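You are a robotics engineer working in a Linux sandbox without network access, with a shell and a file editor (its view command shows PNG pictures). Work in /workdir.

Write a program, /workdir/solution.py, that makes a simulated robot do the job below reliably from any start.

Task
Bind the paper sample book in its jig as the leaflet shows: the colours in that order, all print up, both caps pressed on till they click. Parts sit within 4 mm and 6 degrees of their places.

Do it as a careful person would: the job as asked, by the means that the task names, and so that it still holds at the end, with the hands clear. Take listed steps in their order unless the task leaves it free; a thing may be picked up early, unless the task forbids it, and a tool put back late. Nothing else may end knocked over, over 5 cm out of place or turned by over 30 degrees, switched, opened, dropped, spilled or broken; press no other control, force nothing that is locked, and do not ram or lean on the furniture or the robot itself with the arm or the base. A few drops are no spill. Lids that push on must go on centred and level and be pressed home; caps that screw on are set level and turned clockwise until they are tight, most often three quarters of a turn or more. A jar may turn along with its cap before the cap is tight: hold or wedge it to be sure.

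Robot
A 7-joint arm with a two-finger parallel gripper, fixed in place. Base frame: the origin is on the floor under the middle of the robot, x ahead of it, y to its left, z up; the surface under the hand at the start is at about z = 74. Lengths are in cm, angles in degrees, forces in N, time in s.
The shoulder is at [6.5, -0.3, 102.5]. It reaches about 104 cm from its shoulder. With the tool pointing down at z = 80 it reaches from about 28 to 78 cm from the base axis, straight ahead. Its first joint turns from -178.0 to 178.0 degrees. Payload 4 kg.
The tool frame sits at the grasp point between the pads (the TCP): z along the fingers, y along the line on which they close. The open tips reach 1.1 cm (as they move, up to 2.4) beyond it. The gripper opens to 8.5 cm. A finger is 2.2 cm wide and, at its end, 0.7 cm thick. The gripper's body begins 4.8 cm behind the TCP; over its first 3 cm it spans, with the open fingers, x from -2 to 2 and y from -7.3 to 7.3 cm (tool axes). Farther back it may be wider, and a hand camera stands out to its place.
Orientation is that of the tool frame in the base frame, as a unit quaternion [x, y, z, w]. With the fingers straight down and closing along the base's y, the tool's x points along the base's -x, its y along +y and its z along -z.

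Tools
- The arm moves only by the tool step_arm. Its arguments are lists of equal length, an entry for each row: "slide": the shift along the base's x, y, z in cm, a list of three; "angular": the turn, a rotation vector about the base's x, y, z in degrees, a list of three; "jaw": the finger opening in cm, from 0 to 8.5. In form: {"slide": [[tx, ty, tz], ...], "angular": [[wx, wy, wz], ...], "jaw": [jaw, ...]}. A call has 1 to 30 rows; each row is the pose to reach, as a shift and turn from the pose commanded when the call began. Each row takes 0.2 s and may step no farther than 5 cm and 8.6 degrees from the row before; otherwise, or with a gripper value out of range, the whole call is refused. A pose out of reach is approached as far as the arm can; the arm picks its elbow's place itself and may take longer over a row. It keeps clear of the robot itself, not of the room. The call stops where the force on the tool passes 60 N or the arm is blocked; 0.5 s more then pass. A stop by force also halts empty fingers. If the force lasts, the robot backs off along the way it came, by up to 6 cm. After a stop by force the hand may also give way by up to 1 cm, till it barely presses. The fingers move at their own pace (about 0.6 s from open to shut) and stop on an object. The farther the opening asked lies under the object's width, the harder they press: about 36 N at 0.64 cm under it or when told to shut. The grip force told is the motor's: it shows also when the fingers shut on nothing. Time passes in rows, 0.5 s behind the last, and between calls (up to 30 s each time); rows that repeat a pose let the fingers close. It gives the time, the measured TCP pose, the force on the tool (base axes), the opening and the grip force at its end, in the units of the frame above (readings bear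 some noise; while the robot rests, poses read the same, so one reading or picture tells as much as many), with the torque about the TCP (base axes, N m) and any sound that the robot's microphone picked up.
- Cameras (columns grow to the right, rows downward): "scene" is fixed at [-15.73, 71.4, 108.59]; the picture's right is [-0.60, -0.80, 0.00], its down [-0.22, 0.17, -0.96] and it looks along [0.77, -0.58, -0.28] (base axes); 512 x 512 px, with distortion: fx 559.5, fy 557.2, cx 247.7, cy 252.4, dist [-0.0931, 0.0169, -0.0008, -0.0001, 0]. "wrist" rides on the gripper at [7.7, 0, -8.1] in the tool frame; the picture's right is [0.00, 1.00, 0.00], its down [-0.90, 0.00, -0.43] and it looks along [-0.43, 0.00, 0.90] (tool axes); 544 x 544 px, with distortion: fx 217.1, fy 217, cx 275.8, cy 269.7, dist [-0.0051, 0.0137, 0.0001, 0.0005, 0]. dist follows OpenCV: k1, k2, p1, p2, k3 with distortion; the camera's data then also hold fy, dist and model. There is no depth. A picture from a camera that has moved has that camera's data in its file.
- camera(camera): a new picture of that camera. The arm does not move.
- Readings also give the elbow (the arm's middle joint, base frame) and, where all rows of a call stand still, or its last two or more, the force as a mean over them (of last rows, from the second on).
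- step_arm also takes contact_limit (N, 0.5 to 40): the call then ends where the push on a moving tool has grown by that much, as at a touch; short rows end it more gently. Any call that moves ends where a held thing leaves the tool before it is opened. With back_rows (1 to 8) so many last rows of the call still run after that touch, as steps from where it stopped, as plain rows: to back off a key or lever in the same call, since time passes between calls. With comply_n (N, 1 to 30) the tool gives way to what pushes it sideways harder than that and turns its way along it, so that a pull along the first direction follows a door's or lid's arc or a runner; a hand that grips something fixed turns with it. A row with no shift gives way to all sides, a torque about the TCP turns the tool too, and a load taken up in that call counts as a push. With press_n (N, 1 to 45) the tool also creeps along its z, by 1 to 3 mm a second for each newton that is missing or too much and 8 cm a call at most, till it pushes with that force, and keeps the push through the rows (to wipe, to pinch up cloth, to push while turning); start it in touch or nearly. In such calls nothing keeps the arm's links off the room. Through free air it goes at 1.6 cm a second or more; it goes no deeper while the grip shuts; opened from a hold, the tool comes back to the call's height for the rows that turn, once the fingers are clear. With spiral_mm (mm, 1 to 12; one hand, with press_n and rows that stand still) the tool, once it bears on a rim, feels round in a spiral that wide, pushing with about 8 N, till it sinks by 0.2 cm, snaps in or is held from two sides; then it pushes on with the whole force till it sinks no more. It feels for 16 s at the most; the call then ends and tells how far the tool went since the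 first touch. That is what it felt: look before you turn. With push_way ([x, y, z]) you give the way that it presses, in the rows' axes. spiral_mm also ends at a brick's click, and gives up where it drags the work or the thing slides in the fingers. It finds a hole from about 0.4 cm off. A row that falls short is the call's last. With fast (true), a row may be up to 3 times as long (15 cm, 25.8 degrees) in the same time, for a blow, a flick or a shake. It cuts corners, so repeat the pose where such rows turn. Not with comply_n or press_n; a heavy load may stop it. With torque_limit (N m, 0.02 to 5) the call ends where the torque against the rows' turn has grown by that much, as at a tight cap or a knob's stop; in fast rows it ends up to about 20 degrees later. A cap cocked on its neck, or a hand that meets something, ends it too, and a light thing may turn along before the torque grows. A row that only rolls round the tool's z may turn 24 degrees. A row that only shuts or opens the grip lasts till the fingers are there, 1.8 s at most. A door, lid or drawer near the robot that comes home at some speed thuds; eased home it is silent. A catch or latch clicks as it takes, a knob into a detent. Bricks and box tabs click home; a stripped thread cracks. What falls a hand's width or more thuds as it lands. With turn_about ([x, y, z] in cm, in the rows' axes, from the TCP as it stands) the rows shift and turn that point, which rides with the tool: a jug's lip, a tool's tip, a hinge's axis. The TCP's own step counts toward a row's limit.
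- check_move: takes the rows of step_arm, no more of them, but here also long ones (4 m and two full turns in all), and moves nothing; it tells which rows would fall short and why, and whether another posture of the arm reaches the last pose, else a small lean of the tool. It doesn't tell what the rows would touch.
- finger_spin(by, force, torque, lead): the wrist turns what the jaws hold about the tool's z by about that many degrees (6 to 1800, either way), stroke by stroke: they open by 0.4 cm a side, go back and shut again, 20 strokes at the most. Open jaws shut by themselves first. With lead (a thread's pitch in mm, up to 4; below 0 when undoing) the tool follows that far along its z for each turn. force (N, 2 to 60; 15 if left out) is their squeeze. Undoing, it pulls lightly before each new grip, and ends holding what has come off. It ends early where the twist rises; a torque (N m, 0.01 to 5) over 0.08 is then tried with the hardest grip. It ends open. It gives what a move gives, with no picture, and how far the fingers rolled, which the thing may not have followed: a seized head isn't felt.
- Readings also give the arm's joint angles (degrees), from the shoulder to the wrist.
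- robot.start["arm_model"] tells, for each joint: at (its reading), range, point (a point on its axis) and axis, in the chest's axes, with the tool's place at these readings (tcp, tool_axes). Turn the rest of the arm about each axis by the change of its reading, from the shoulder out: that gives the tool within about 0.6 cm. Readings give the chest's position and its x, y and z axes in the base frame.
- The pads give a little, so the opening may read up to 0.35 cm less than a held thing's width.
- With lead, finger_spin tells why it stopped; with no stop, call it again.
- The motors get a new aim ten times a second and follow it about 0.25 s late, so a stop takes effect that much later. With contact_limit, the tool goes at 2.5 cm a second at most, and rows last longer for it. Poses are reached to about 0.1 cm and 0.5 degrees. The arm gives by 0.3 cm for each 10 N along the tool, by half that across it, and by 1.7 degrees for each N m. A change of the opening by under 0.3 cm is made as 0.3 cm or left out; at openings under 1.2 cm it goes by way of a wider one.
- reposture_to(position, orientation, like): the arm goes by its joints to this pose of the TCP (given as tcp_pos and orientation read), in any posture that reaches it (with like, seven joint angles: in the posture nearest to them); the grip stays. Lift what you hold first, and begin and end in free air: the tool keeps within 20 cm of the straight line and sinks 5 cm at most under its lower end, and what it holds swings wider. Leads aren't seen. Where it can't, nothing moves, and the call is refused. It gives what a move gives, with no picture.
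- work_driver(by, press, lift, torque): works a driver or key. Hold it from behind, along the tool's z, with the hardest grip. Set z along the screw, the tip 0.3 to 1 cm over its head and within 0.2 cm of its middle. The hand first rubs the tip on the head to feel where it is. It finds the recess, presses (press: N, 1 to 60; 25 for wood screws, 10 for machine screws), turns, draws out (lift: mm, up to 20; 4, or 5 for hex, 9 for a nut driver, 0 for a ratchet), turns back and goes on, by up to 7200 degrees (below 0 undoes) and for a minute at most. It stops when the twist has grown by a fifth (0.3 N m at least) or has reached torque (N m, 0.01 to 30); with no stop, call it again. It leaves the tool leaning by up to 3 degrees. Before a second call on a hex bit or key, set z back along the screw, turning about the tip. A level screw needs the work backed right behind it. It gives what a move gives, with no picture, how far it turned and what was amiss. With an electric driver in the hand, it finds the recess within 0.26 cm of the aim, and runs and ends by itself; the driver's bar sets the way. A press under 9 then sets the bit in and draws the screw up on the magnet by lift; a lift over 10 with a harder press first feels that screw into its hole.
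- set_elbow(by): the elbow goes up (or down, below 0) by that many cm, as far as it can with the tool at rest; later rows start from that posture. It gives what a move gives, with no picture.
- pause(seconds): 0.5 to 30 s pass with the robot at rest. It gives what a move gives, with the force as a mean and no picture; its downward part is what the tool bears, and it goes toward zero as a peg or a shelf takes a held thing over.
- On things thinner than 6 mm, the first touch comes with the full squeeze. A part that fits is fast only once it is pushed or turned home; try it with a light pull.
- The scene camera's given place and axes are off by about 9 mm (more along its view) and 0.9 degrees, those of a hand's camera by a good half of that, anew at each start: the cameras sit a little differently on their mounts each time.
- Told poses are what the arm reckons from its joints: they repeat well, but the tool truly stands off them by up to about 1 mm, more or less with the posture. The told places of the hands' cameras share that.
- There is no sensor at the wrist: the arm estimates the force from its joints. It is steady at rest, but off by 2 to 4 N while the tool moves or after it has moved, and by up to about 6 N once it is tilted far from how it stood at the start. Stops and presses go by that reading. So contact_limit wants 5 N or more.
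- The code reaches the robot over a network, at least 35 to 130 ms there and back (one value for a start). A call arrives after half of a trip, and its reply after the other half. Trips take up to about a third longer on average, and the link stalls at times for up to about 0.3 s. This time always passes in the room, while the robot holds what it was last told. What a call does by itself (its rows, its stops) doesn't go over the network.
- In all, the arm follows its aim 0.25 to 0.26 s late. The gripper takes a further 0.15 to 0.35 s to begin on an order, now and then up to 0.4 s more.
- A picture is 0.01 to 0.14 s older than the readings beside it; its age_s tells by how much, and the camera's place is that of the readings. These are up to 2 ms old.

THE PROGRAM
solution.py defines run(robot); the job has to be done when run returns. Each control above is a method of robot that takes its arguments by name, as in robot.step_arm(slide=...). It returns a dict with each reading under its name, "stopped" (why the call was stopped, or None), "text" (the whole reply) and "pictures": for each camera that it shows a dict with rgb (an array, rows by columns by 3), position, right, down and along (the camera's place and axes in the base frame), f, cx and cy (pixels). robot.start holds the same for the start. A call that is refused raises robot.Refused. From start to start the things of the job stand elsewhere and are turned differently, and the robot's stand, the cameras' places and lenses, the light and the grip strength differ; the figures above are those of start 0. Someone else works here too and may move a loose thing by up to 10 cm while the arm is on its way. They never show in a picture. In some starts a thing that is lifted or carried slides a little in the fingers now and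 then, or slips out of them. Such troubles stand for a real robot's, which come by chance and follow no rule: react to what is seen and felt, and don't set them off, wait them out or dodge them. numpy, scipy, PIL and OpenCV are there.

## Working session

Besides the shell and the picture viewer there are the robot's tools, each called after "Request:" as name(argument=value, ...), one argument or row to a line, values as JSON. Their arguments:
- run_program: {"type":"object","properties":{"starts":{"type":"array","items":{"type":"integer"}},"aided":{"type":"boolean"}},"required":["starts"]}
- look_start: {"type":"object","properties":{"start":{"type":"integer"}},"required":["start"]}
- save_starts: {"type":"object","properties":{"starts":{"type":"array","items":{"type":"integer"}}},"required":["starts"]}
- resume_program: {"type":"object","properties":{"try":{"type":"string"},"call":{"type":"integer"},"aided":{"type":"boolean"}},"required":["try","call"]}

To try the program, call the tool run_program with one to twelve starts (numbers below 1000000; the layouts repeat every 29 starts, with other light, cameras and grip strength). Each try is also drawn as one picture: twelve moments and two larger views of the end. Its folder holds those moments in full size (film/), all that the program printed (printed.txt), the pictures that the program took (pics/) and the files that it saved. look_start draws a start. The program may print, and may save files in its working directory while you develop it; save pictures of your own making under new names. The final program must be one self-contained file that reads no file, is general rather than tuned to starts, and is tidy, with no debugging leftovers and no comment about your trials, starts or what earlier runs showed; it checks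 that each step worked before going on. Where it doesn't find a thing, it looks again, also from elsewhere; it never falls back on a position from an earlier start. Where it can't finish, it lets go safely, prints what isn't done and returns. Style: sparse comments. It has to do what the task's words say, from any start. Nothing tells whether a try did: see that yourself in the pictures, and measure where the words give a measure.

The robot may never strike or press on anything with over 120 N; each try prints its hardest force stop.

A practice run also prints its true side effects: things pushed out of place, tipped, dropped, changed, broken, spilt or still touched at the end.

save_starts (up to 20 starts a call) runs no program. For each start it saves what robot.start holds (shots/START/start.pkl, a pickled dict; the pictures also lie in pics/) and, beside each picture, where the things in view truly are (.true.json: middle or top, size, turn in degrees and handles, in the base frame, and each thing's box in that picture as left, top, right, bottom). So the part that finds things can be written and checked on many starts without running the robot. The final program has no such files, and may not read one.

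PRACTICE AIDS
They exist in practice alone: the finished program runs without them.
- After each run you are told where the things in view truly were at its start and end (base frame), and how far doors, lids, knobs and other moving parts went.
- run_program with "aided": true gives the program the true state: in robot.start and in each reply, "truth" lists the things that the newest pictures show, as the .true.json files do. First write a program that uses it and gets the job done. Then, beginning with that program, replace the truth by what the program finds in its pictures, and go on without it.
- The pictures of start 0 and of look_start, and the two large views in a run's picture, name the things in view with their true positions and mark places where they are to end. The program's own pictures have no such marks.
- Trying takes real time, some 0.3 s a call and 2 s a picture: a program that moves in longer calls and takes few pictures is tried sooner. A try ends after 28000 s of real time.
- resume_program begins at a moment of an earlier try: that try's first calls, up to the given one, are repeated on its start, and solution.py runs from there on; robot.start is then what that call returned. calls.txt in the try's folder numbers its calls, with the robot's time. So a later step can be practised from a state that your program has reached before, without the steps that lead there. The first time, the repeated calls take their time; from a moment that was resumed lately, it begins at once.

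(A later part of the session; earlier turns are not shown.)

```bash
cd /workdir && cat src/e_calib.py src/f_parts.py src/g_bench.py
```

```text
def hole_marks(view, plate, pose):
    """Pixels of the middles of the plate's holes, each fitted on its own, by the hole's number."""
    marks = {}
    for number, hole in enumerate(HOLES):
        x, share = fit([view], lambda x, _: circle(spot(pose, *(hole + [x[0], x[1], 0])), pose[1], plate.hole + x[2]),
                       np.zeros(3), (0.2, 0.2, 0.05), (2, 1.5, 1))
        if share > 0.8:
            marks[number] = view.project(spot(pose, *(hole + [x[0], x[1], 0])))
    return marks


def agreed(poses):
    """The poses that agree with the best supported one."""
    groups = [[b for b in poses if gap(a[0], b[0]) < 2.5 and angle_between(a[1][:, 0], b[1][:, 0]) < 10] for a in poses]
    return max(groups, key=len, default=[])


def calibrate(views, sightings):
    """Finds the camera's corrections from the leaves' holes. Returns them and the rails' height."""
    points, heights, seen = [], [], []
    for name in LEAVES:
        poses = agreed([found[name] for found in sightings if name in found])
        marks = [(index, hole_marks(view, plate_of(name), found[name])) for index, (view, found) in enumerate(zip(views, sightings))
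                 if any(found.get(name) is pose for pose in poses) and np.linalg.norm(found[name][0] - view.p) < 45]
        for number, hole in enumerate(HOLES):
            pixels = [(index, len(points), *found[number]) for index, found in marks if number in found]
            if len(pixels) > 2:
                points.append(np.median([spot(pose, *hole) for pose in poses], 0))
                heights.append(plate_of(name).height)
                seen += pixels
    if len(seen) < 30:
        raise Trouble('too few holes show to calibrate the camera')
    points, seen = np.array(points), np.array(seen)
    rows = [seen[seen[:, 0] == index] for index in range(len(views))]

    def misfit(x):
        places, errors = points + x[9:].reshape(-1, 3), [x[:9] * np.repeat([0.3, 0.3, 0.5], 3), 0.05 * x[9:]]
        for view, row in zip(views, rows):
            view.correct(x[:9])
            errors.append((view.project(places[row[:, 1].astype(int)]) - row[:, 2:]).ravel())
        return np.concatenate(errors)

    x = least_squares(misfit, np.zeros(9 + points.size), loss='soft_l1', f_scale=0.3, max_nfev=40).x
    misfit(x)
    return x[:9], np.median(points[:, 2] + x[11::3] - heights)


def hand_points(opening, shut):
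    """Points all over the hand and its camera, in the tool frame, from the one opening to the other."""
    finger = ((0, 0), (0.35, 0), (0.7, 0), (0, 0.8), (0.85, 0.8), (0, 1.6), (1.0, 1.6), (1.3, 2.6), (1.8, 3.6), (2.6, 4.6))
    points = [(x, side * (width / 2 + out), tip_reach(width) - back) for width in (opening, shut) for side in (-1, 1)
              for x in np.linspace(-1.1, 1.1, 4) for out, back in finger]
    points += [(x, y, -4.8) for x in (-2, 0, 2) for y in np.linspace(-7.3, 7.3, 15)]
    points += [(*(4.6 * heading(a))[:2], -z) for a in range(0, 360, 20) for z in range(9, 34, 2)]
    points += [(x, y, z) for x in (5, 7, 9.3) for y in np.linspace(-6, 6, 11) for z in (-7.5, -10.5)]
    return np.array(points)


def pad_middle(tilt, depth, opening):
    """Where the fingers bear on a thing, in the tool frame, if their lowest corner is depth under that."""
    sin, cos = abs(np.sin(np.radians(tilt))) + 1e-9, np.cos(np.radians(tilt))
    across = min(depth / sin, 2.2)
    back = (2 * depth - across * sin) / cos / 2
    return np.array([np.sign(tilt) * (across / 2 - 1.1), 0, tip_reach(opening) - back])


def grip_at(point, R, local):
    return point - R @ local, R


class Part:
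    """A thing to be handled. pose is where it was last seen; sure is whether it should still be there.

    sway and play bound a fit on the bench and in the fingers; slides are the (ahead, down, pitch) tried after a shift there.
    """
    channel = staticmethod(brass_channel)
    squeeze, least_share, bloom = 0.0, 0.5, 0.3

    def __init__(self, name):
        self.name, self.pose, self.hint = name, None, None
        self.sure = self.in_hand = self.fitted = False

    def fit(self, views, pose, sigma, spans, **options):
        return fit_pose(views, self.outline, pose, sigma, spans, channel=self.channel, bloom=self.bloom, **options)

    def gripped(self, held):
        return held[0] * [1, 0, 1], held[1]


class Leaf(Part):
    channel, bloom = None, 1e-3
    width, squeeze, openings = PAD.width, PAD.width - 0.8, (7.2, 6.5)
    sway, play, least_share = (0.5, 0.5, 0.15, 1, 0.6, 4), (0.5, 0.2, 0.3, 1, 4, 1), 0.68
    slides = [(x, z, pitch) for x in (-0.6, 0, 0.6) for z in (0, 0.4, 0.8, 1.2) for pitch in (-12, -6, 0, 6, 12)]

    def __init__(self, name):
        super().__init__(name)
        self.plate, self.tint = plate_of(name), None

    def outline(self, pose, view):
        return plate_outline(self.plate, pose, view)

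    def boxes(self):
        return [(self.plate, self.pose)]

    def grips(self, yaws, tilts):
        """(cost, tool pose) for grips across the width; at yaw 0 the camera is over the holes."""
        deepest = self.plate.height + 0.4
        for yaw in yaws:
            for tilt in tilts:
                for depth in deepest + np.array([0.2] * (tilt > 25) + [0, -0.18, -0.33, -0.46, -0.58]):
                    for x in np.linspace(-3.5, 3.5, 15):
                        cost = abs(tilt) / 12 + abs(x) / 2 + 6 * (deepest - depth) + abs(yaw - 180 * round(yaw / 180)) / 2.5
                        yield cost, grip_at(spot(self.pose, x), self.pose[1] @ tool_axes(yaw, tilt), pad_middle(tilt, depth, self.width))

    def gripped(self, held):
        """The closing fingers square the leaf between them."""
        pivot = np.array([0, 0, tip_reach(self.width) - 0.7])
        side = held[1][:, 1] * np.sign(held[1][1, 1])
        square = turn(np.degrees(np.cross(side, [0, 1, 0])))
        return super().gripped((pivot + square @ (held[0] - pivot), square @ held[1]))


class Post(Part):
    width, openings = 2 * POST_RADIUS, (2.6, 1.8)
    sway, play = (0.15, 0.15, 0.03, 0.5, 0.5, 1e-2), (0.05, 0.1, 0.03, 0.5, 2, 1e-2)
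    slides = [(0, z, pitch) for z in (0, 0.7) for pitch in range(-16, 17, 2)]

    @property
    def standing(self):
        return self.pose[1][2, 2] > 0.9

    def outline(self, pose, view):
        return post_outline(pose, view, sunk=pose[1][2, 2] > 0.9 and not self.in_hand)

    def boxes(self):
        return [(Plate(0.7, 0.7, 0, round=self.standing), (spot(self.pose, z=z) + 0.3 * UP, np.eye(3))) for z in np.linspace(0, POST_LENGTH - 0.3, 8)]

    def grips(self, azimuth):
        if self.standing:
            point = spot(self.pose, z=POST_LENGTH - 1.5)
            for swing in range(-135, 136, 15):
                for tilt in (0, 12, 24, 36):
                    yield abs(swing) / 60 + tilt / 12, grip_at(point, tool_axes(azimuth + swing, tilt), pad_middle(tilt, 1.4, self.width))
            return
        for tilt in (55, 62, 69):
            for z in (4.0, 3.0, 5.0, 6.0):
                for depth in (0.38, 0.28, 0.18):
                    R = tool_axes(yaw_of(-self.pose[1][:, 2]), tilt)
                    yield abs(tilt - 62) / 10 + abs(z - 4) / 3 - 8 * depth, grip_at(spot(self.pose, z=z), R, pad_middle(tilt, depth, self.width))


class Cap(Part):
    width, openings = 2 * CAP_RADIUS, (3.2, 2.4)
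    sway, play = (0.2, 0.2, 0.02, 1, 1, 1e-2), (0.1, 0.1, 0.02, 0.1, 1, 1e-2)
    slides = []

    @property
    def upright(self):
        return self.pose[1][2, 2] > 0.8

    def outline(self, pose, view):
        return cap_outline(pose, view)

    def boxes(self):
        size = 2 * (CAP_RADIUS if abs(self.pose[1][2, 2]) > 0.9 else 1.0)
        return [(Plate(size, size, 0, round=True), (self.pose[0] + 0.7 * UP, np.eye(3)))]

    def fit(self, views, pose, sigma, spans, **options):
        pose, share = super().fit(views, pose, sigma, spans, **options)
        return pose, share * any(stands_out(view, pose[0]) for view in views)

    def grips(self, azimuth, tilts):
        axis = self.pose[1][:, 2]
        lying = abs(axis[2]) < 0.6
        for yaw in (yaw_of(axis), yaw_of(-axis)) if lying else azimuth + np.arange(-165, 181, 15):
            for tilt in tilts:
                R = tool_axes(yaw, tilt)
                for depth in (0.6, 0.45) if lying else (0.42, 0.3):
                    for x in (0, 0.35, -0.35, 0.6, -0.6) if tilt == 0 else (0,):
                        cost = abs(wrap(yaw - azimuth)) / 120 + abs(tilt - tilts[0]) / 15 + 2 * abs(x) - 4 * depth
                        yield cost, grip_at(self.pose[0], R, pad_middle(tilt, depth, self.width) + [x, 0, 0])


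class Bench:
    """What is known about the things on the bench, and the looking that finds it out."""

    def __init__(self, arm):
        self.arm = arm
        self.floor = BENCH_Z
        self.tray = self.jig = None
        self.leaves = [Leaf(name) for name in LEAVES]
        self.posts = [Post('first post'), Post('second post')]
        self.caps = [Cap('first cap'), Cap('second cap')]
        self.parts = self.posts + self.leaves + self.caps
        self.slots, self.holders, self.obstacles = [], [], []

    @property
    def tray_z(self):
        return self.floor + TRAY.height

    @property
    def book_z(self):
        return self.jig[0][2] + sum(leaf.plate.height for leaf in self.leaves if leaf.fitted)

    @property
    def tip_z(self):
        return self.tray_z + JIG.height - SOCKET_DEPTH + POST_LENGTH

    @property
    def safe_z(self):
        """The height of the TCP at which the fingers pass over everything."""
        return self.tip_z + 4.2

    @property
    def tips(self):
        return np.array([at_height(post.pose[0], self.tip_z) for post in self.posts])

    @property
    def leaflet(self):
        """The strip behind the tray in which the leaflet stands."""
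        return spot(self.tray, 0, 36 * np.sign(self.tray[0] @ self.tray[1][:, 1]), LEAFLET_ZONE.height), self.tray[1]

    def socket(self, number):
        return spot(self.jig, *HOLES[number])

    def boxes(self, but=None):
        """Everything that stands in the hand's way, as boxes."""
        boxes = [(Plate(400, 400, 1), (self.floor * UP, np.eye(3)))] + self.obstacles
        if self.tray:
            boxes += [(TRAY, self.tray), (LEAFLET_ZONE, self.leaflet)]
            boxes += [(RAIL, (spot(slot, x), slot[1])) for slot in self.slots for x in (-RAIL_X, RAIL_X)]
            boxes += [(HOLDER, (at_height(p, self.tray_z + HOLDER.height), self.tray[1])) for p in self.holders]
        if self.jig:
            boxes.append((JIG, self.jig))
        for part in self.parts:
            if part.pose and part is not but:
                boxes += part.boxes()
        return boxes

    def free(self, tool, points, margin, but=None):
        """Whether points of the tool frame keep above the boxes, these widened by margin."""
        points = tool[0] + points @ tool[1].T
        points = points[points[:, 2] < self.floor + 30]
        for plate, (p, R) in self.boxes(but):
            x, y, z = ((points - p) @ R).T
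            across = np.hypot(x, y) if plate.round else np.abs(y)
            if np.any((np.abs(x) < plate.length / 2 + margin) & (across < plate.width / 2 + margin) & (z < 0.04)):
                return False
        return True

    def ground(self, p):
        if self.jig and covers(JIG, self.jig, p):
            return self.book_z if covers(PAD, self.jig, p) else self.jig[0][2]
        return self.tray_z if covers(TRAY, self.tray, p) else self.floor

    def view_of(self, target, distance, swing=0.0, slant=0.0):
        """A picture of the target, slant degrees off the vertical and swung round from the robot's side."""
        arm, hand = self.arm, hand_points(8.5, 8.5)
        options = [(more, less, farther) for more in (0, 10, -10, 20, -20, 30) for less in (1, 0.7, 0.4, 0) for farther in (0, 3, 7, 14)]
        for more, less, farther in sorted(options, key=lambda o: abs(o[0]) / 15 + 3 * (1 - o[1]) + o[2] / 4):
            yaw = arm.azimuth(target) + less * swing
            camera = target - (distance + farther) * tool_axes(yaw, slant + more)[:, 2]
            p, R = grip_at(camera, tool_axes(yaw, slant + more + 10), CAMERA_AT)
            if self.free((p - 1.5 * UP, R), hand, 1.5) and arm.reaches(p, R, spare=0.5):
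                arm.travel(p, R, self.safe_z, jaw=8.5)
                return arm.look()
        raise Trouble('there is no place to look from')

    def views_of(self, target, distance):
        return [self.view_of(target, distance, swing, slant) for swing, slant in ((-70, 28), (0, 5), (70, 28))]

    def sweep(self, radius=46, height=40, azimuths=(65, 45, 25, 5, -15)):
        views = []
        for azimuth in azimuths:
            camera = at_height(self.arm.kinematics.shoulder + radius * heading(azimuth), self.floor + height)
            self.arm.travel(*grip_at(camera, tool_axes(azimuth, 26), CAMERA_AT), self.safe_z, jaw=8.5)
            views.append(self.arm.look())
        return views

    def leaves_in(self, view):
        rails = self.tray_z + RAIL.height
        ahead = view.p + 1.2 * (view.p[2] - rails) * at_height(view.R[:, 2] + 0.25 * view.tool[1][:, 0], 0)
        return find_leaves(view, at_height(ahead, rails), min(1.1 * (view.p[2] - rails) + 4, 42))

    def survey(self):
        overview = self.sweep()
        views = overview + self.calibrate_camera(overview)
        self.place_leaves(views)
        if not all(leaf.sure for leaf in self.leaves):
            overview += self.sweep(56, 32, (-8, 8, 24, 40, 56))
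            views += overview[5:]
            self.place_leaves(views)
        self.place_tray()
        jigs = agreed([pose for pose in (find_jig(view, self.tray[0] + JIG.height * UP, 26) for view in views) if pose])
        self.jig = jigs[0] if jigs else None
        posts, caps = list(self.posts), list(self.caps)
        for p in self.brass_in(overview, self.tray[0], 56):
            if posts and has_shaft(views, at_height(p, self.tray_z)):
                posts.pop(0).pose = at_height(p, self.tray_z), np.eye(3)
                self.holders.append(p)
            elif caps:
                caps.pop(0).pose = at_height(p, self.ground(p) + CAP_HEIGHT / 2), np.eye(3)

    def calibrate_camera(self, overview):
        """Looks at the nearest leaves from all round and corrects the camera's data. Returns those views."""
        sightings, views = [self.leaves_in(view) for view in overview], []
        groups = [agreed([found[name] for found in sightings if name in found]) for name in LEAVES]
        places = [poses[0][0] for poses in groups if len(poses) > 1]
        if not places:
            raise Trouble('no leaves are in sight')
        centre = min(places, key=lambda p: sum(min(gap(p, other), 20) for other in places) + 2 * abs(gap(p, UP) - 56))
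        for distance, swing, slant in ((22, -145, -10), (24, -90, 25), (34, -60, -5), (22, -70, -30), (22, 0, -30),
                                       (22, 0, 25), (22, 70, -10), (24, 90, 25), (22, 145, -10), (34, 145, -5)):
            views.append(self.view_of(centre, distance, swing, slant))
            sightings.append(self.leaves_in(views[-1]))
        self.arm.lens, rails = calibrate(overview + views, sightings)
        self.floor = rails - RAIL.height - TRAY.height
        return views

    def place_leaves(self, views):
        sightings = [self.leaves_in(view) for view in views]
        for leaf in self.leaves:
            poses = agreed([found[leaf.name] for found in sightings if leaf.name in found])
            if len(poses) > 1:
                showing = [view for view, found in zip(views, sightings) if any(found.get(leaf.name) is pose for pose in poses)]
                middle = min(poses, key=lambda a: sum(gap(a[0], b[0]) for b in poses))
                leaf.pose, leaf.sure = leaf.fit(showing, middle, LEVEL, (3, 1.5))[0], True

    def place_tray(self):
        """The leaves' slots fill the tray from end to end and from side to side."""
        self.slots = [(leaf.pose[0] - leaf.plate.height * UP, leaf.pose[1]) for leaf in self.leaves if leaf.pose]
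        R = min((R for _, R in self.slots), key=lambda R: sum(angle_between(R[:, 0], other[:, 0]) for _, other in self.slots))
        local = np.array([p for p, _ in self.slots]) @ R
        self.tray = at_height(R @ (local.min(0) + local.max(0)) / 2, self.tray_z), R

    def brass_in(self, views, centre, radius):
        """Small brass things on and about the tray, apart from the leaves, the jig and the leaflet."""
        taken = [(leaf.plate, leaf.pose) for leaf in self.leaves if leaf.pose and not leaf.fitted] + [(LEAFLET_ZONE, self.leaflet)]
        taken += [(JIG, self.jig)] if self.jig and radius > 20 else []
        heights = [self.floor + 0.7, self.tray_z + 0.6]
        if self.jig and radius < 20 and gap(centre, self.jig[0]) < 12:
            heights += [self.jig[0][2] + 0.3, self.book_z + 0.6]
        return [p for _, p in brass_spots(views, centre, radius, heights)
                if (gap(p, centre) < 14 or covers(Plate(TRAY.length + 12, TRAY.width, 0), self.tray, p, 8))
                and not any(covers(plate, pose, p, 0.4) for plate, pose in taken)]

    def locate_jig(self):
        """Measures the empty jig from close by, after a search if it is not where it was."""
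        for _ in range(3):
            if self.jig:
                views = self.views_of(spot(self.jig, 3), 21)
                pose, share = fit_plate(views, JIG, self.jig, (0.5, 0.5, 0.05, 1e-2, 1e-2, 4), (6, 3, 1.5))
                if share > 0.45:
                    self.jig = pose
                    return
            views = self.views_of(self.tray[0], 36)
            jigs = agreed([pose for pose in (find_jig(view, self.tray[0] + JIG.height * UP, 32) for view in views) if pose])
            self.jig = jigs[0] if jigs else None
        raise Trouble('the jig is not to be found')

    def locate(self, part):
        """Finds a part and measures how it lies: first where it was last, then all over the bench."""
        measure = {Leaf: self.measure_leaf, Post: self.measure_post, Cap: self.measure_cap}[type(part)]
        part.hint, part.pose, part.sure = part.pose or part.hint or self.tray, None, False
        for place in self.places_for(part, at_height(part.hint[0], self.tray_z + 0.6)):
            pose = measure(part, place)
            if pose:
                for twin in self.posts + self.caps:
                    if type(twin) is type(part) and twin.pose and gap(twin.pose[0], pose[0]) < 1.2:
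                        twin.pose, twin.hint = None, part.hint
                part.pose, part.sure = pose, True
                return
        raise Trouble(f'the {part.name} is not to be found')

    def places_for(self, part, last):
        yield last
        if isinstance(part, Leaf):
            for view in self.sweep() + self.sweep(56, 32, (-8, 8, 24, 40, 56)):
                pose = self.leaves_in(view).get(part.name)
                if pose:
                    yield pose[0]
            return
        for views, centre, radius in ((lambda: self.views_of(last, 27), last, 18), (self.sweep, self.tray[0], 56)):
            yield from self.unclaimed(self.brass_in(views(), centre, radius))[:4]

    def unclaimed(self, places):
        known = [part.pose[0] for part in self.posts + self.caps if part.pose and part.sure]
        return [p for p in places if all(gap(p, other) > 1.2 for other in known)]

    def measure_leaf(self, leaf, place):
        views, best, best_share = self.views_of(place, 30), None, 0.5
        for view in views:
            for z in (self.tray_z, self.tray_z + 1.4, self.book_z):
                pose = find_leaves(view, at_height(place, z), 22).get(leaf.name)
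                if pose:
                    pose, share = leaf.fit(views, pose, (1, 1, 1.5, 10, 10, 5), (8, 5, 3, 1.5))
                    if share > best_share:
                        best, best_share = pose, share
        return best

    def measure_post(self, post, place):
        views = self.views_of(place + 2 * UP, 22)
        fits = []
        for head in sorted(self.unclaimed(self.brass_in(views, place, 9))[:4], key=lambda p: gap(p, place)):
            socket = self.jig[0][2] - SOCKET_DEPTH if covers(JIG, self.jig, head) else self.ground(head)
            for z in {self.ground(head), socket}:
                fits.append(post.fit(views, (at_height(head, z), np.eye(3)), (0.3, 0.3, 0.03, 1, 1, 1e-2), (5, 3, 2, 1.5)))
            for z in self.ground(head) + np.array([HEAD_RADIUS, 1.5, 2.2, 3.0]):
                axis = unit(shaft_from(views, at_height(head, z)) - 0.07 * UP)
                pose = at_height(head, z) - 0.3 * axis, frame_along(axis)
                fits.append(post.fit(views, pose, (0.5, 0.5, 0.5, 8, 8, 1e-2), (8, 5, 3, 2, 1.5)))
            if max(share for _, share in fits) > 0.75:
                break
        pose, share = max(fits, key=lambda found: found[1], default=(None, 0))
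        print('post shares', np.round([f[1] for f in fits], 2), pose and pose[0], pose and pose[1][:, 2])
        return pose if share > 0.6 else None

    def measure_cap(self, cap, place):
        views = self.views_of(place, 15)
        spots = self.unclaimed(self.brass_in(views, place, 6))
        if not spots:
            return None
        centre = min(spots, key=lambda p: gap(p, place))
        axes = [UP, -UP] + [heading(yaw) for yaw in range(0, 360, 30)]
        fits = [cap.fit(views, (centre, frame_along(axis)), (0.4, 0.4, 0.4, 6, 6, 1e-2), (5, 3, 2, 1.5, 1.5)) for axis in axes]
        (centre, R), share = max(fits, key=lambda found: found[1])
        print('cap shares', np.round([f[1] for f in fits], 2), centre, R[:, 2])
        if share < 0.62:
            return None
        lying = abs(R[2, 2]) < 0.7
        axis = unit(at_height(R[:, 2], 0)) if lying else UP
        resting = self.ground(centre) + (CAP_RADIUS if lying else CAP_HEIGHT / 2)
        flat = abs(centre[2] - resting) < 0.4
        pose = (at_height(centre, resting), frame_along(axis)) if flat else (centre, R)
        darkness = [self.bore_darkness(views, pose, end) if lying or end * pose[1][2, 2] > 0 else 0.15 for end in (1, -1)]
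        if darkness[0] > darkness[1]:
            pose = pose[0], pose[1] @ turn([180, 0, 0])
        frame = pose[0], np.eye(3)
        pose, share = cap.fit(views, pose, (0.2, 0.2, 0.02, 0.3, 0.3, 6) if flat else (0.2, 0.2, 0.2, 6, 6, 6), (3, 2, 1.5, 1.5), frame=frame)
        print('bore', darkness, flat, pose[0], pose[1][:, 2], share)
        return pose

    def bore_darkness(self, views, pose, end):
        """How much darker than its rim the middle of a cap's end is. Adds a view where none shows it aslant."""
        centre, facing = spot(pose, z=end * CAP_HEIGHT / 2), end * pose[1][:, 2]

        def aslant(view):
            return 15 < angle_between(view.p - centre, facing) < 64

        swing = wrap(yaw_of(facing) - self.arm.azimuth(centre)) if abs(facing[2]) < 0.7 else 0
        if not any(map(aslant, views)):
            views.append(self.view_of(centre, 16, *((swing, 45) if abs(swing) < 100 else (wrap(swing + 180), -45))))
        return np.mean([bore_contrast(view, centre, pose[1]) for view in filter(aslant, views)] or [0.1])
```

```bash
cd /workdir && sed -n 1,270p src/h_job.py
```

```text
def tilt_for(held):
    """The tool's tilt that stands the held part's z axis upright."""
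    axis = held[1][:, 2]
    return np.degrees(np.arctan2(axis[0], -axis[2]))


def raised(pose, by):
    return pose[0] + by * UP, pose[1]


def rings(*radii):
    """Level offsets to try one after another, the nearest first."""
    return [np.zeros(3)] + [r * heading(yaw) for n, r in enumerate(radii) for yaw in range(0, 360, 60 // (n + 1))]


class Binder:
    def __init__(self, robot):
        self.arm = Arm(robot)
        self.bench = Bench(self.arm)
        self.part = self.last_held = self.held = self.taken_at = None

    # Handling that all parts share. held is the pose of the part in the tool frame.

    def choose(self, part, options, usable=None):
        """The cheapest of the (cost, tool pose) options that is clear and in reach, and the opening for it."""
        ways = [(0, 0.5, part.openings[0]), (1, 0.3, part.openings[1]), (3, 0.1, part.openings[1])]
        ways += [(9, -0.15, part.openings[1])] * part.in_hand
        ways = [(*way, hand_points(way[2], part.width)) for way in ways]
        options = [(cost, tool, np.linalg.norm(self.arm.wrist(*tool)) - REACH) for cost, tool in options]
        options = [(cost + 2 * max(stretch + 1.3, 0) + way[0], tool, way) for cost, tool, stretch in options if stretch < 0.5 for way in ways]
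        for _, tool, (_, margin, opening, hand) in sorted(options, key=lambda option: option[0]):
            above = self.arm.drawn_in(at_height(tool[0], self.bench.safe_z + 1), tool[1]), tool[1]
            if (self.bench.free(tool, hand, margin, but=part) and all(self.arm.reaches(*pose) for pose in (tool, raised(tool, 1.5), above))
                    and (usable is None or usable(compose(inverse(tool), part.pose)))):
                return tool, opening
        return None

    def pick(self, part, plan):
        """Takes the part as plan() says, looking at it again on the way down."""
        arm, bench = self.arm, self.bench
        for _ in range(3):
            choice, before = plan(), part.pose
            if not choice:
                raise Trouble(f'there is no way to grip the {part.name}')
            grip = compose(inverse(before), choice[0])
            arm.travel(*raised(choice[0], 7), bench.safe_z, jaw=choice[1])
            self.confirm(part, (6, 3, 1.5))
            if gap(before[0], part.pose[0]) < 0.4:
                break
        arm.move(*raised(compose(part.pose, grip), 2.5 + 1.5 * isinstance(part, Post)))
        self.confirm(part, (3, 1.5))
        tool = compose(part.pose, grip)
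        arm.move(at_height(tool[0], arm.p[2]), tool[1])
        arm.touch(tool[0][2], pace=0.5, force=8)
        if arm.pose[0][2] > tool[0][2] + 0.25:
            bench.obstacles += [(Plate(0.5, 0.5, 0), (spot(arm.pose, 0, y, tip_reach(arm.opening)), np.eye(3)))
                                for y in (-arm.opening / 2 - 0.35, arm.opening / 2 + 0.35)]
            raise Trouble(f'something is in the way of the fingers at the {part.name}')
        arm.grip(part.squeeze)
        if abs(arm.opening - part.width) > 0.4:
            arm.grip(choice[1])
            raise Trouble(f'the fingers missed the {part.name}')
        self.part, self.taken_at, part.in_hand = part, part.pose, True
        self.held = part.gripped(compose(inverse(arm.pose), part.pose))
        arm.rise(arm.p[2] + 2, pace=1)

    def confirm(self, part, spans):
        """Measures the part in a new picture."""
        view = self.arm.look()
        pose, share = part.fit([view], part.pose, part.sway, spans)
        print('confirm', part.name, pose[0], pose[0] - part.pose[0], turn_of(pose[1] @ part.pose[1].T), round(share, 2))
        if share < part.least_share:
            raise Trouble(f'the {part.name} is not where it was')
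        part.pose = pose
        if isinstance(part, Leaf):
            part.tint = tint_of(view, pose)

    def watch_held(self, view=None):
        """Measures how the part sits in the fingers."""
        part, view = self.part, view or self.arm.look()
        if abs(self.arm.opening - part.width) > 0.4:
            raise Trouble('it slipped out of the fingers')
        pivot = spot(view.tool, z=tip_reach(part.width) - 0.7), turn([0, 0, tool_yaw(view.tool[1])])
        local = compose(inverse(pivot), compose(view.tool, self.held))

        def refit(ahead, down, pitch):
            start = compose(pivot, compose((np.array([ahead, 0, -down]), turn([0, pitch, 0])), local))
            return part.fit([view], start, part.play, (4, 3, 2, 1.5, 1.5), frame=pivot)

        pose, share = refit(0, 0, 0)
        if share < 0.8 and part.slides:
            best = max((refit(*slide) for slide in part.slides), key=lambda found: found[1])
            print('  searched', round(share, 2), round(best[1], 2))
            pose, share = best if best[1] > share + 0.08 else (pose, share)
        held = compose(inverse(view.tool), pose)
        print('held', part.name, held[0], held[0] - self.held[0], turn_of(held[1] @ self.held[1].T), round(share, 2))
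        if share > 0.45:
            self.held = held

    def feel_height(self, point, yaw, rest):
        """Sets the upright part down on the point, where its origin is then rest higher, to learn how deep it sits in the fingers."""
        arm = self.arm
        arm.move(*self.upright_at(point + (rest + 1.4) * UP, yaw))
        if not arm.touch(arm.p[2] - 2.4):
            raise Trouble(f'the {self.part.name} meets nothing beneath it')
        print('felt', compose(arm.pose, self.held)[0] - point - rest * UP)
        self.held = self.held[0] + (point[2] + rest - compose(arm.pose, self.held)[0][2]) * arm.pose[1][2], self.held[1]
        arm.rise(arm.p[2] + 0.3)

    def tool_for(self, pose):
        return compose(pose, inverse(self.held))

    def upright_at(self, point, yaw):
        """The tool pose that stands the held part upright with its origin at the point."""
        return grip_at(point, tool_axes(yaw, tilt_for(self.held)), self.held[0])

    def stances(self, held, point):
        """(cost, tool pose) for the yaws at which the hand may stand a part upright at the point."""
        if not -40 < tilt_for(held) < 66:
            return []
        azimuth = self.arm.azimuth(point)
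        tools = [(swing, grip_at(point, tool_axes(azimuth + swing, tilt_for(held)), held[0])) for swing in range(-165, 181, 15)]
        most = REACH + (0.3 if self.part else -0.5)
        return [(abs(swing) / 120, tool) for swing, tool in tools if np.linalg.norm(self.arm.wrist(*raised(tool, 3))) < most]

    def let_go(self):
        part, self.last_held, self.part = self.part, self.part, None
        part.pose, part.in_hand = compose(self.arm.pose, self.held), False

    def release(self, opening):
        self.let_go()
        self.arm.grip(opening)
        self.arm.rise(self.arm.p[2] + 3, pace=1)

    def push_down(self, point, yaws, part, lowest):
        """Brings the shut fingertips down on the point, at one of the yaws, until they meet something."""
        tools = [(abs(wrap(yaw - self.arm.azimuth(point))) / 120 + tilt / 5, grip_at(point, tool_axes(yaw, tilt), pad_middle(tilt, 0, 0)))
                 for yaw in yaws for tilt in (0, 10, 20)]
        tools = [option for option in tools if self.arm.reaches(*raised(option[1], 1.5))]
        if not tools:
            raise Trouble(f'there is no way to press on the {part.name}')
        tool = min(tools, key=lambda option: option[0])[1]
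        self.arm.travel(*raised(tool, 1.0), self.bench.safe_z + 0.6, jaw=0)
        self.arm.touch(tool[0][2] + lowest - point[2], pace=0.3, force=10)
        return point[2] + self.arm.pose[0][2] - tool[0][2]

    # Posts

    def post_stance(self, post, held, number):
        bench = self.bench
        line = yaw_of(bench.socket(0) - bench.socket(1))
        return self.choose(post, [(cost + 20 * (abs(np.cos(np.radians(tool_yaw(tool[1]) - line))) > 0.75), tool)
                                  for cost, tool in self.stances(held, bench.socket(number) - SOCKET_DEPTH * UP)])

    def set_post(self, post):
        arm, bench, number = self.arm, self.bench, self.bench.posts.index(post)
        if post.standing and np.linalg.norm(post.pose[0] + SOCKET_DEPTH * UP - bench.socket(number)) < 0.3:
            post.fitted = True
            return
        self.pick(post, lambda: self.choose(post, post.grips(arm.azimuth(post.pose[0])),
                                            lambda held: self.post_stance(post, held, number)))
        choice = self.post_stance(post, self.held, number)
        if not choice:
            raise Trouble('there is no way to stand the post in its socket')
        yaw, opening = tool_yaw(choice[0][1]), choice[1]
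        beside = min((spot(bench.jig, HOLE_X + x, HOLES[number, 1] + y) for x, y in ((-2, 0), (2, 0))), key=lambda p: p @ heading(yaw))
        arm.travel(*self.upright_at(beside + 2 * UP, yaw), self.upright_at((bench.tip_z + 2) * UP, yaw)[0][2])
        view = arm.look()
        self.watch_held(view)
        self.track_jig(view)
        self.feel_height(beside, yaw, 0)
        view = arm.look()
        self.watch_held(view)
        self.track_jig(view)
        for offset in rings(0.09, 0.18):
            tool = self.upright_at(bench.socket(number) + offset + 0.25 * UP, yaw)
            arm.rise(tool[0][2])
            arm.settle(*tool, self.held[0])
            arm.touch(tool[0][2] - SOCKET_DEPTH - 0.7, pace=0.15)
            print('insert', offset, arm.pose[0][2] - tool[0][2] + 0.25)
            if arm.pose[0][2] < tool[0][2] - SOCKET_DEPTH - 0.05:
                break
        else:
            raise Trouble('the post does not go into its socket')
        self.release(opening)
        post.pose = bench.socket(number) - SOCKET_DEPTH * UP, np.eye(3)
        self.confirm(post, (3, 1.5))
        post.fitted = True

    def track_jig(self, view):
        bench = self.bench
        pose, share = fit_plate([view], JIG, bench.jig, (0.3, 0.3, 1e-3, 1e-2, 1e-2, 1), (4, 2, 1.5), holes=not bench.leaves[0].fitted)
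        print('jig', pose[0], pose[0] - bench.jig[0], turn_of(pose[1] @ bench.jig[1].T), round(share, 2))
        if share > 0.3:
            bench.jig = pose

    def track_tips(self, view, radius=0.35):
        """Measures where the posts' tips are. Tells which of them showed."""
        found = [find_tip(view, tip, radius) for tip in self.bench.tips]
        for post, tip in zip(self.bench.posts, found):
            if tip is not None:
                post.pose = tip - POST_LENGTH * UP, np.eye(3)
        return [tip is not None for tip in found]

    # Leaves

    def over_posts(self, leaf, z):
        """The leaf's pose with its holes over the tips and its underside at z, as square to the jig as they allow."""
        tips = self.bench.tips
        yaw = yaw_of(tips[0] - tips[1]) - 90
        R = turn([0, 0, yaw + np.clip(wrap(yaw_of(self.bench.jig[1][:, 0]) - yaw), -1.5, 1.5)])
        return at_height(tips.mean(0) - HOLE_X * R[:, 0], z + leaf.plate.height), R

    def can_thread(self, leaf, held, spare):
        tools = [compose(self.over_posts(leaf, z), inverse(held)) for z in (self.bench.tip_z + 1.5, self.bench.book_z)]
        return all(self.arm.reaches(*tool, spare=spare) for tool in tools)

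    def lay_leaf(self, leaf):
        def plan():
            return (self.choose(leaf, leaf.grips((0,), (0, 12, 24)), lambda held: self.can_thread(leaf, held, 1.5))
                    or self.choose(leaf, leaf.grips((0,), (0, 12, 24, 36)), lambda held: self.can_thread(leaf, held, 0.3)))

        def fetching_plan():
            grips = leaf.grips([way + skew for way in (180, 0) for skew in (0, 6, -6, 12, -12)], (15, 30, 40, 48, 55, 62))
            return self.choose(leaf, grips, lambda held: self.parking(leaf, leaf.gripped(held)))

        if gap(spot(leaf.pose, HOLE_X), self.bench.tips.mean(0)) < 0.4 and leaf.pose[0][2] < self.bench.tip_z:
            return self.seat(leaf)
        if not plan():
            self.pick(leaf, fetching_plan)
            self.park_leaf(leaf)
        self.pick(leaf, plan)
        self.watch_held()
        self.thread(leaf)
        self.seat(leaf)

    def parking(self, leaf, held):
        """A tool pose that lays the held leaf on a free pair of rails near the robot."""
        bench = self.bench
        outline = on_plate(held, np.linspace(-7, 7, 15), np.linspace(-4.4, 4.4, 9)) - leaf.plate.height * held[1][:, 2]
        options = []
        for p, R in bench.slots:
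            for cost, pose in enumerate(((p, R), reversed_pose((p, R)))):
                tool = compose(raised(pose, leaf.plate.height), inverse(held))
                if gap(p, self.arm.kinematics.shoulder) < REACH - 4 and bench.free(raised(tool, 0.15), outline, 0.2, but=leaf):
                    options.append((cost + gap(p, bench.jig[0]) / 20, raised(tool, 0.1)))
        return self.choose(leaf, options)

    def park_leaf(self, leaf):
        self.watch_held()
        choice = self.parking(leaf, self.held)
        if not choice:
            raise Trouble(f'there is no place to lay the {leaf.name} leaf down')
        pose = compose(choice[0], self.held)
        self.arm.travel(*self.tool_for(raised(pose, 2)), self.bench.safe_z)
        self.watch_held()
        self.arm.move(*self.tool_for(raised(pose, 1)))
        self.arm.touch(self.arm.p[2] - 1.6)
        self.release(choice[1])
        leaf.pose = raised(pose, -0.1)

    def thread(self, leaf):
        """Brings the held leaf over the posts and down to the book."""
        arm, bench = self.arm, self.bench
        entered = bench.tip_z - leaf.plate.height - 0.1

        def lower(z, offset, **options):
            now = spot(compose(arm.pose, self.held), HOLE_X)[2] - leaf.plate.height
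```

```bash
cd /workdir && sed -n 271,520p src/h_job.py; cat mk.sh exp/full.py dev_hook.py rs.py exp/x1.py ed.py lf.sh su.sh t18.py
```

```text
            p, R = self.tool_for(self.over_posts(leaf, now))
            arm.settle(p + offset, R, spot(self.held, HOLE_X))
            arm.touch(arm.p[2] + z - now, **options)
            print('lower', z, offset, arm.pose[0][2] - (p[2] + z - now))
            return arm.pose[0][2] < p[2] + z - now + 0.15

        for attempt, offset in enumerate([np.zeros(3)] + rings(0.1)):
            pose = self.over_posts(leaf, bench.tip_z + 1.5)
            tool = self.tool_for((spot(pose, -2.4), pose[1]))
            if attempt:
                arm.rise(tool[0][2], pace=1)
                arm.move(arm.drawn_in(*tool), tool[1])
            else:
                arm.travel(*tool, bench.safe_z)
            view = arm.look()
            self.watch_held(view)
            self.track_jig(view)
            if not all(self.track_tips(view)) and attempt > 1:
                raise Trouble('the posts are not where they were')
            arm.move(*self.tool_for(self.over_posts(leaf, bench.tip_z + 1.0)))
            arm.move(*self.tool_for(self.over_posts(leaf, bench.tip_z + 0.3)))
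            through = lower(entered, offset, pace=0.15)
            view = arm.look()
            self.watch_held(view)
            underside = spot(compose(arm.pose, self.held), HOLE_X)[2] - leaf.plate.height
            if through and underside < entered + 0.25:
                self.track_tips(view, 0.2)
                break
        else:
            raise Trouble(f'the {leaf.name} leaf does not go over the posts')
        overhang = underside - min(spot(arm.pose, x, 0, tip_reach(leaf.width))[2] for x in (-1.1, 1.1))
        astray = at_height(bench.jig[0] - self.over_posts(leaf, 0)[0], 0)
        for offset in [astray * min(1, 0.08 / np.linalg.norm(astray))] + rings(0.08):
            if lower(bench.book_z + max(overhang, 0) + 0.05, offset, pace=0.5, force=8):
                break
        self.release(leaf.openings[0])

    def hang(self, leaf, view):
        """How far above its place the leaf's holes are on the posts, or None if it is not on them."""
        bench = self.bench
        flat, fits = self.over_posts(leaf, bench.book_z), []
        for lift in np.arange(0, bench.tip_z - bench.book_z, 0.6):
            for pitch in {0, min(np.degrees(lift / 12.3), 12)}:
                R = flat[1] @ turn([0, -pitch, 0])
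                fits.append(leaf.fit([view], (spot(flat, HOLE_X, 0, lift) - HOLE_X * R[:, 0], R), (0.1, 0.1, 0.3, 1, 3, 2), (3, 1.5)))
        pose, share = max(fits, key=lambda found: found[1] + 0.1 * (found is fits[0]))
        print('hang', leaf.name, np.round([f[1] for f in fits], 2), spot(pose, HOLE_X) - spot(flat, HOLE_X), turn_of(pose[1] @ flat[1].T))
        uppermost = [leaf] + [other for other in bench.leaves if other.fitted][-1:]
        shown = min(uppermost, key=lambda other: tint_distance(tint_of(view, pose), other.tint))
        return spot(pose, HOLE_X)[2] - flat[0][2] if share > 0.64 and shown is leaf else None

    def seat(self, leaf):
        """Makes sure that the leaf lies flat on the book, and pushes it down where it hangs on the posts."""
        arm, bench = self.arm, self.bench
        leaf.pose = self.over_posts(leaf, bench.book_z)
        arm.rise(bench.safe_z)
        lift = self.hang(leaf, arm.look())
        if lift is None:
            raise Trouble(f'the {leaf.name} leaf is not on the posts')
        if lift > 0.3:
            yaw, top = yaw_of(leaf.pose[1][:, 0]), leaf.pose[0][2]
            reached = self.push_down(at_height(spot(leaf.pose, HOLE_X - 1.8), bench.tip_z), (yaw, yaw + 180), leaf, top - 0.5)
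            print('pushed', reached - top)
            arm.rise(bench.safe_z, pace=1)
            if reached > top + 0.3:
                raise Trouble(f'the {leaf.name} leaf does not go down the posts')
        leaf.fitted = True

    # Caps

    def cap_stance(self, cap, held, number):
        post = self.bench.posts[number]
        options = self.stances(held, at_height(post.pose[0], self.bench.tip_z + 0.05))
        pose, post.pose = post.pose, None
        choice = self.choose(cap, options)
        post.pose = pose
        return choice

    def cap_parking(self, cap, held, leans):
        """A tool pose that sets the held cap down between two rails, its axis at one of the leans from upright."""
        arm, bench = self.arm, self.bench
        options = []
        for tilt in [tilt for tilt in wrap(tilt_for(held) + np.array(leans)) if -40 < tilt < 65]:
            for p, R in bench.slots:
                for yaw in yaw_of(R[:, 0]) + np.arange(0, 360, 45):
                    tool = grip_at(at_height(p, bench.tray_z), tool_axes(yaw, tilt), held[0])
                    corner = min(spot(tool, x, 0, tip_reach(cap.width))[2] for x in (-1.1, 1.1))
                    dome_outward = max(tool[1] @ held[1][:, 2] @ heading(arm.azimuth(p)), 0)
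                    cost = abs(gap(p, arm.kinematics.shoulder) - 55) / 10 + abs(wrap(yaw - arm.azimuth(p))) / 90 + 2 * dome_outward
                    options.append((cost, raised(tool, max(bench.tray_z - corner, CAP_RADIUS - 0.2) + 0.1)))
        return self.choose(cap, options)

    def restage_cap(self, cap):
        """Turns the cap a quarter towards upright or, where the hand cannot, takes it to a better place."""
        arm, bench = self.arm, self.bench

        def plan(tilts, leans):
            return self.choose(cap, cap.grips(arm.azimuth(cap.pose[0]), tilts), lambda held: self.cap_parking(cap, held, leans))

        lean = 90 * round(angle_between(cap.pose[1][:, 2], UP) / 90)
        way = (55, -35, 60, -30), (lean - 90, 90 - lean)
        if not lean or not plan(*way):
            way = (0, 12, 24, 36, 48, 60, -15, -30), (lean, -lean)
        self.pick(cap, lambda: plan(*way))
        choice = self.cap_parking(cap, self.held, way[1])
        if not choice:
            raise Trouble('there is no place to set the cap down')
        arm.travel(*raised(choice[0], 1.5), bench.safe_z + 1)
        arm.touch(choice[0][0][2] - 0.4)
        self.release(choice[1])
        bench.locate(cap)

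    def fit_cap(self, cap):
        arm, bench, number = self.arm, self.bench, self.bench.caps.index(cap)

        def plan():
            return self.choose(cap, cap.grips(arm.azimuth(cap.pose[0]), (0, 12, 24, 36, 48)),
                               lambda held: self.cap_stance(cap, held, number))

        if not self.on_post(cap):
            for _ in range(5):
                if cap.upright and plan():
                    break
                self.restage_cap(cap)
            self.pick(cap, plan)
            arm.clicked = False
            self.put_on(cap, number)
        self.press_home(cap)

    def on_post(self, cap):
        """Whether the cap, last seen at its post, sits on it."""
        tip = self.bench.tips[self.bench.caps.index(cap)]
        return np.linalg.norm(cap.pose[0] - tip) < 0.8

    def put_on(self, cap, number):
        """Slips the held cap over the end of the post and lets go of it."""
        arm, bench = self.arm, self.bench
        choice = self.cap_stance(cap, self.held, number)
        if not choice:
            raise Trouble('there is no way to bring the cap to its post')
        yaw, opening = tool_yaw(choice[0][1]), choice[1]
        tip = bench.tips[number]
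        arm.travel(*self.upright_at(tip + 2.2 * UP - 1.2 * heading(yaw), yaw), bench.safe_z + 1.5)
        (seen, _), share = fit_pose([arm.look()], stub_outline, (tip - 0.2 * UP, np.eye(3)),
                                    (0.15, 0.15, 1e-3, 1e-2, 1e-2, 1e-2), (4, 2, 1.5), channel=brass_channel)
        print('stub', seen - tip, share)
        tip = at_height(seen, tip[2]) if share > 0.5 else tip
        aside = max((tip + 0.6 * heading(yaw + side) for side in (-90, 90)), key=lambda p: gap(p, bench.tips[1 - number]))
        self.feel_height(aside, yaw, CAP_HEIGHT / 2)
        self.watch_held()
        for offset in [np.zeros(3)] + rings(0.12, 0.24):
            tool = self.upright_at(tip + offset + (CAP_HEIGHT / 2 + 0.3) * UP, yaw)
            arm.rise(tool[0][2])
            arm.settle(*tool, self.held[0])
            arm.touch(arm.p[2] - 1.4, pace=0.15, force=9)
            print('cap on', compose(arm.pose, self.held)[0] - tip)
            if compose(arm.pose, self.held)[0][2] < bench.tip_z + 0.3:
                break
        else:
            raise Trouble('the cap does not go over the post')
        self.release(opening)
        cap.pose = tip, np.eye(3)
        self.confirm(cap, (4, 2, 1.5))

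    def press_home(self, cap):
        arm, bench = self.arm, self.bench
        top = self.push_down(at_height(cap.pose[0], bench.tip_z + 1.2), range(0, 360, 30), cap, bench.tip_z)
        print('cap top', top - bench.tip_z, arm.clicked)
        for force in (20, 30, 40, 40):
            if not arm.clicked:
                arm.press(force)
                print('pressed', force, arm.clicked, arm.pose[0])
        arm.rise(bench.safe_z + 1, pace=1)
        if not arm.clicked:
            raise Trouble('the cap does not click')
        cap.fitted = True

    # The job

    def see_to(self, part):
        if not part.sure:
            self.bench.locate(part)
        {Post: self.set_post, Leaf: self.lay_leaf, Cap: self.fit_cap}[type(part)](part)

    def in_place(self, part):
        """Whether a leaf or cap that was lost from the hand near the posts has come to sit on them."""
        bench = self.bench
        if isinstance(part, Post) or part is not self.last_held or gap(part.pose[0], bench.jig[0]) > 10:
            return False
        if isinstance(part, Leaf):
            lift = self.hang(part, bench.view_of(self.over_posts(part, bench.book_z)[0], 22))
            pose = None if lift is None else self.over_posts(part, bench.book_z + lift)
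        else:
            tip = bench.tips[bench.caps.index(part)]
            pose, share = part.fit(bench.views_of(tip, 15), (tip, np.eye(3)), (0.1, 0.1, 0.2, 3, 3, 1e-2), (4, 2, 1.5))
            print('cap in place', pose[0] - tip, share)
            pose = pose if share > 0.65 else None
        part.pose = pose or part.pose
        return pose is not None

    def clear_hand(self):
        """Puts back what the fingers still hold and takes the hand out of the way."""
        arm, part = self.arm, self.part
        with suppress(Trouble):
            if part:
                arm.move(hold=2)
            if part and abs(arm.opening - part.width) < 0.4:
                tool = self.tool_for(self.taken_at)
                arm.travel(*raised(tool, 2), self.bench.safe_z + 8 * isinstance(part, Post))
                arm.touch(tool[0][2] - 0.3)
                self.release(part.openings[1])
        if self.part:
            self.let_go()
            arm.grip(part.openings[1])
        arm.withdraw(self.bench.safe_z + 1)

    def recover(self, part):
        """After a mishap the part has to be found anew, and so have posts that nothing holds yet."""
        bench = self.bench
        self.clear_hand()
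        part.sure = self.in_place(part)
        if not bench.leaves[0].fitted and not part.sure:
            for post in bench.posts:
                post.fitted = post.sure = False

    def bind(self):
        bench = self.bench
        bench.survey()
        bench.locate_jig()
        failures, troubled = dict.fromkeys(bench.parts, 0), False
        while part := next((part for part in bench.parts if not part.fitted), None):
            try:
                if troubled:
                    self.recover(part)
                else:
                    self.see_to(part)
                    print('=== done', part.name)
                troubled = False
            except Trouble as trouble:
                say(f'{part.name}: {trouble}')
                failures[part], troubled = failures[part] + 1, True
                if failures[part] == ATTEMPTS:
                    raise
        self.arm.withdraw(bench.safe_z + 8)
#!/bin/bash
# usage: mk.sh experiment.py   -> solution.py = sources + hook + experiment
cd /workdir; cat src/[a-y]_*.py dev_hook.py "$1" > solution.py; python3 -m py_compile solution.py

def state_of(job):
    b = job.bench
    return dict(lens=job.arm.lens, floor=b.floor, tray=b.tray, jig=b.jig, slots=b.slots, holders=b.holders,
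                parts=[(p.pose, p.sure, p.fitted) for p in b.posts + b.leaves + b.caps], tints=[l.tint for l in b.leaves], p=job.arm.p, R=job.arm.R, jaw=job.arm.jaw)

def restore(job, S):
    b = job.bench
    job.arm.lens = S['lens']; b.floor, b.tray, b.jig, b.slots, b.holders = (S[k] for k in ('floor', 'tray', 'jig', 'slots', 'holders'))
    job.arm.p, job.arm.R, job.arm.jaw = S['p'], S['R'], S['jaw']
    for part, (pose, sure, fitted) in zip(b.posts + b.leaves + b.caps, S['parts']):
        part.pose, part.sure, part.fitted = pose, sure, fitted
    for l, t in zip(b.leaves, S.get('tints', [np.zeros(3)] * 10)): l.tint = t
    b.survey = b.locate_jig = lambda: None

RESUME = None
EXPERIMENT = None
#INSERT

def run(robot):
    robot = Spy(robot)
    job = Binder(robot)
    states = {}
    see_to = job.see_to
    def spy(part, *a):
        if part.name not in states: states[part.name] = (robot.calls, _pickle.loads(_pickle.dumps(state_of(job))))
        print('=== begin', part.name, robot.calls)
        return see_to(part, *a)
    job.see_to = spy
    if RESUME: restore(job, _pickle.loads(RESUME))
    try:
        if EXPERIMENT: EXPERIMENT(job)
        else: job.bind()
        say('finished')
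    except Trouble as t:
        say('FAILED', t)
    finally:
        _pickle.dump(dict(state_of(job), states=states), open('state.pkl', 'wb'))
        print('lens', job.arm.lens, 'floor', job.bench.floor)


import pickle as _pickle, time as _time
np.set_printoptions(precision=2, suppress=True, linewidth=220)


_out = open('log.txt', 'w')
_print = print
def print(*a):
    _print(*a, file=_out, flush=True)
def say(*a):
    print(*a); _print(*a)


class Spy:
    def __init__(s, robot, verbose=True):
        s.r = robot; s.start = robot.start; s.Refused = robot.Refused; s.n = 0; s.calls = 0; s.last = robot.start; s.verbose = verbose; s.tag = ''
    def __getattr__(s, name):
        f = getattr(s.r, name)
        def call(**kw):
            L = f(**kw); s.calls += 1
            if name == 'camera':
                s.n += 1
                R = {'pictures': {k: dict(v) for k, v in L['pictures'].items()}, 'truth': L.get('truth')}
                R['last'] = {k: v for k, v in s.last.items() if k not in ('pictures', 'truth')}
                _pickle.dump(R, open(f'snap_{s.n:03d}.pkl', 'wb'))
                if s.verbose: print(f'[{s.calls}] snap', s.n)
            elif 'tcp_pos' in L:
                s.last = L
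                extra = [l for l in L['text'].split('\n') if not l.startswith(('t:', 'tcp', 'orient', 'contact_f', 'moment', 'gripper_w', 'grip_f', 'joint', 'elbow', 'chest', 'joints allow', 'mean force', 'stopped in'))]
                opt = {k: v for k, v in kw.items() if k not in ('slide', 'angular', 'jaw', 'position', 'orientation', 'like')}
                Rm = Rotation.from_quat(L['orientation']).as_matrix()
                if s.verbose: print(f'[{s.calls}]', name[:4], opt or '', L['t'], L['tcp_pos'], 'yaw %.1f tilt %.1f' % (yaw_of(np.cross(UP, Rm[:, 1])), np.degrees(np.arcsin(Rm[2, 0]))), 'F', L['contact_force'], 'M', L['moment'], 'w', L['gripper_width'], L['grip_force'], (L['stopped'] or '')[:90], extra or '')
            return L
        return call
# rs.py run 'part name' [experiment.py]: builds solution.py that resumes there
import sys,pickle,subprocess
S=pickle.load(open(f'runs/{sys.argv[1]}/state.pkl','rb'))
call,state=S['states'][sys.argv[2]]
ins=f'RESUME = {pickle.dumps(state)!r}\n'+(open(sys.argv[3]).read() if len(sys.argv)>3 else '')
open('exp/_r.py','w').write(open('exp/full.py').read().replace('#INSERT',ins))
subprocess.run(['./mk.sh','exp/_r.py']); print('resume at call',call)
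def EXPERIMENT(job):
    job.arm.p, job.arm.R = job.arm.pose
    print(job.arm.reading['joint angles'])
    job.bind()
    print(job.arm.reading['joint angles'])
def sub(f, a, b, n=1):
    f = f if '/' in f or f.endswith('.py') else [p for p in __import__('glob').glob('/workdir/src/' + f + '_*.py')][0]
    s = open(f).read()
    assert s.count(a) >= 1, (f, a)
    open(f, 'w').write(s.replace(a, b) if n == 0 else s.replace(a, b, n))
def between(f, a, b, new):
    f = [p for p in __import__('glob').glob('/workdir/src/' + f + '_*.py')][0]
    s = open(f).read(); i = s.index(a); j = s.index(b, i) if b else len(s)
    open(f, 'w').write(s[:i] + new + s[j:])
#!/bin/bash
# lf.sh run 'from' nlines : log without plain moves
awk -v p="$2" 'f||index($0,p){f=1;print}' runs/$1/log.txt | awk '/^\[[0-9]+\] snap/{s=$3; next} /^\[[0-9]+\] step  /&&!/reach|heard|stopp/{next} /^  disc|^jig /{next} {if(s!=""){printf "s%s ", s; s=""}; print}' | head -${3:-60} | sed -E "s/ M \[[^]]*\]//; s/step //; s/stopped in row ([0-9]+): the force on the tool ch[^[]*/STOP \1 /; s/'contact_limit'/cl/; s/np.float[0-9]*//g" | cut -c1-${4:-190}
#!/bin/bash
# su.sh 016 : one summary per run
for d in /workdir/runs/$1_*; do echo "## $(basename $d) calls $(wc -l < $d/calls.txt)"; grep -hE '^(first|second|grey|purple|blue|green|yellow|orange|red|pink|white|black)[a-z ]*: |^FAILED|^finished|Error' $d/printed.txt | cut -c1-150; done
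exec(open('mock.py').read().split("if __name__")[0]); exec(open('exp/full.py').read().split('RESUME = None')[0])
import sys
def job_at(run,name):
    job=Binder(Mock(int(run.split('start')[1])%29)); S=pickle.load(open(f'runs/{run}/state.pkl','rb'))['states'][name][1]; restore(job,S)
    return job,[p for p in job.bench.parts if p.name==name][0]
if __name__=='__main__':
  for run in ('018_start6','018_start1','018_start2','018_start9'):
    job,leaf=job_at(run,'pink')
    def pick(part,plan):
        t=time.time(); c=plan(); print(run,c and (c[0][0],round(tool_yaw(c[0][1])),round(np.degrees(np.arcsin(c[0][1][2,0]))),round(np.linalg.norm(job.arm.wrist(*c[0])),1),c[1]),round(time.time()-t,1)); raise Trouble
    job.pick=pick; t=time.time()
    try: job.lay_leaf(leaf)
    except Trouble: print(round(time.time()-t,1))
```

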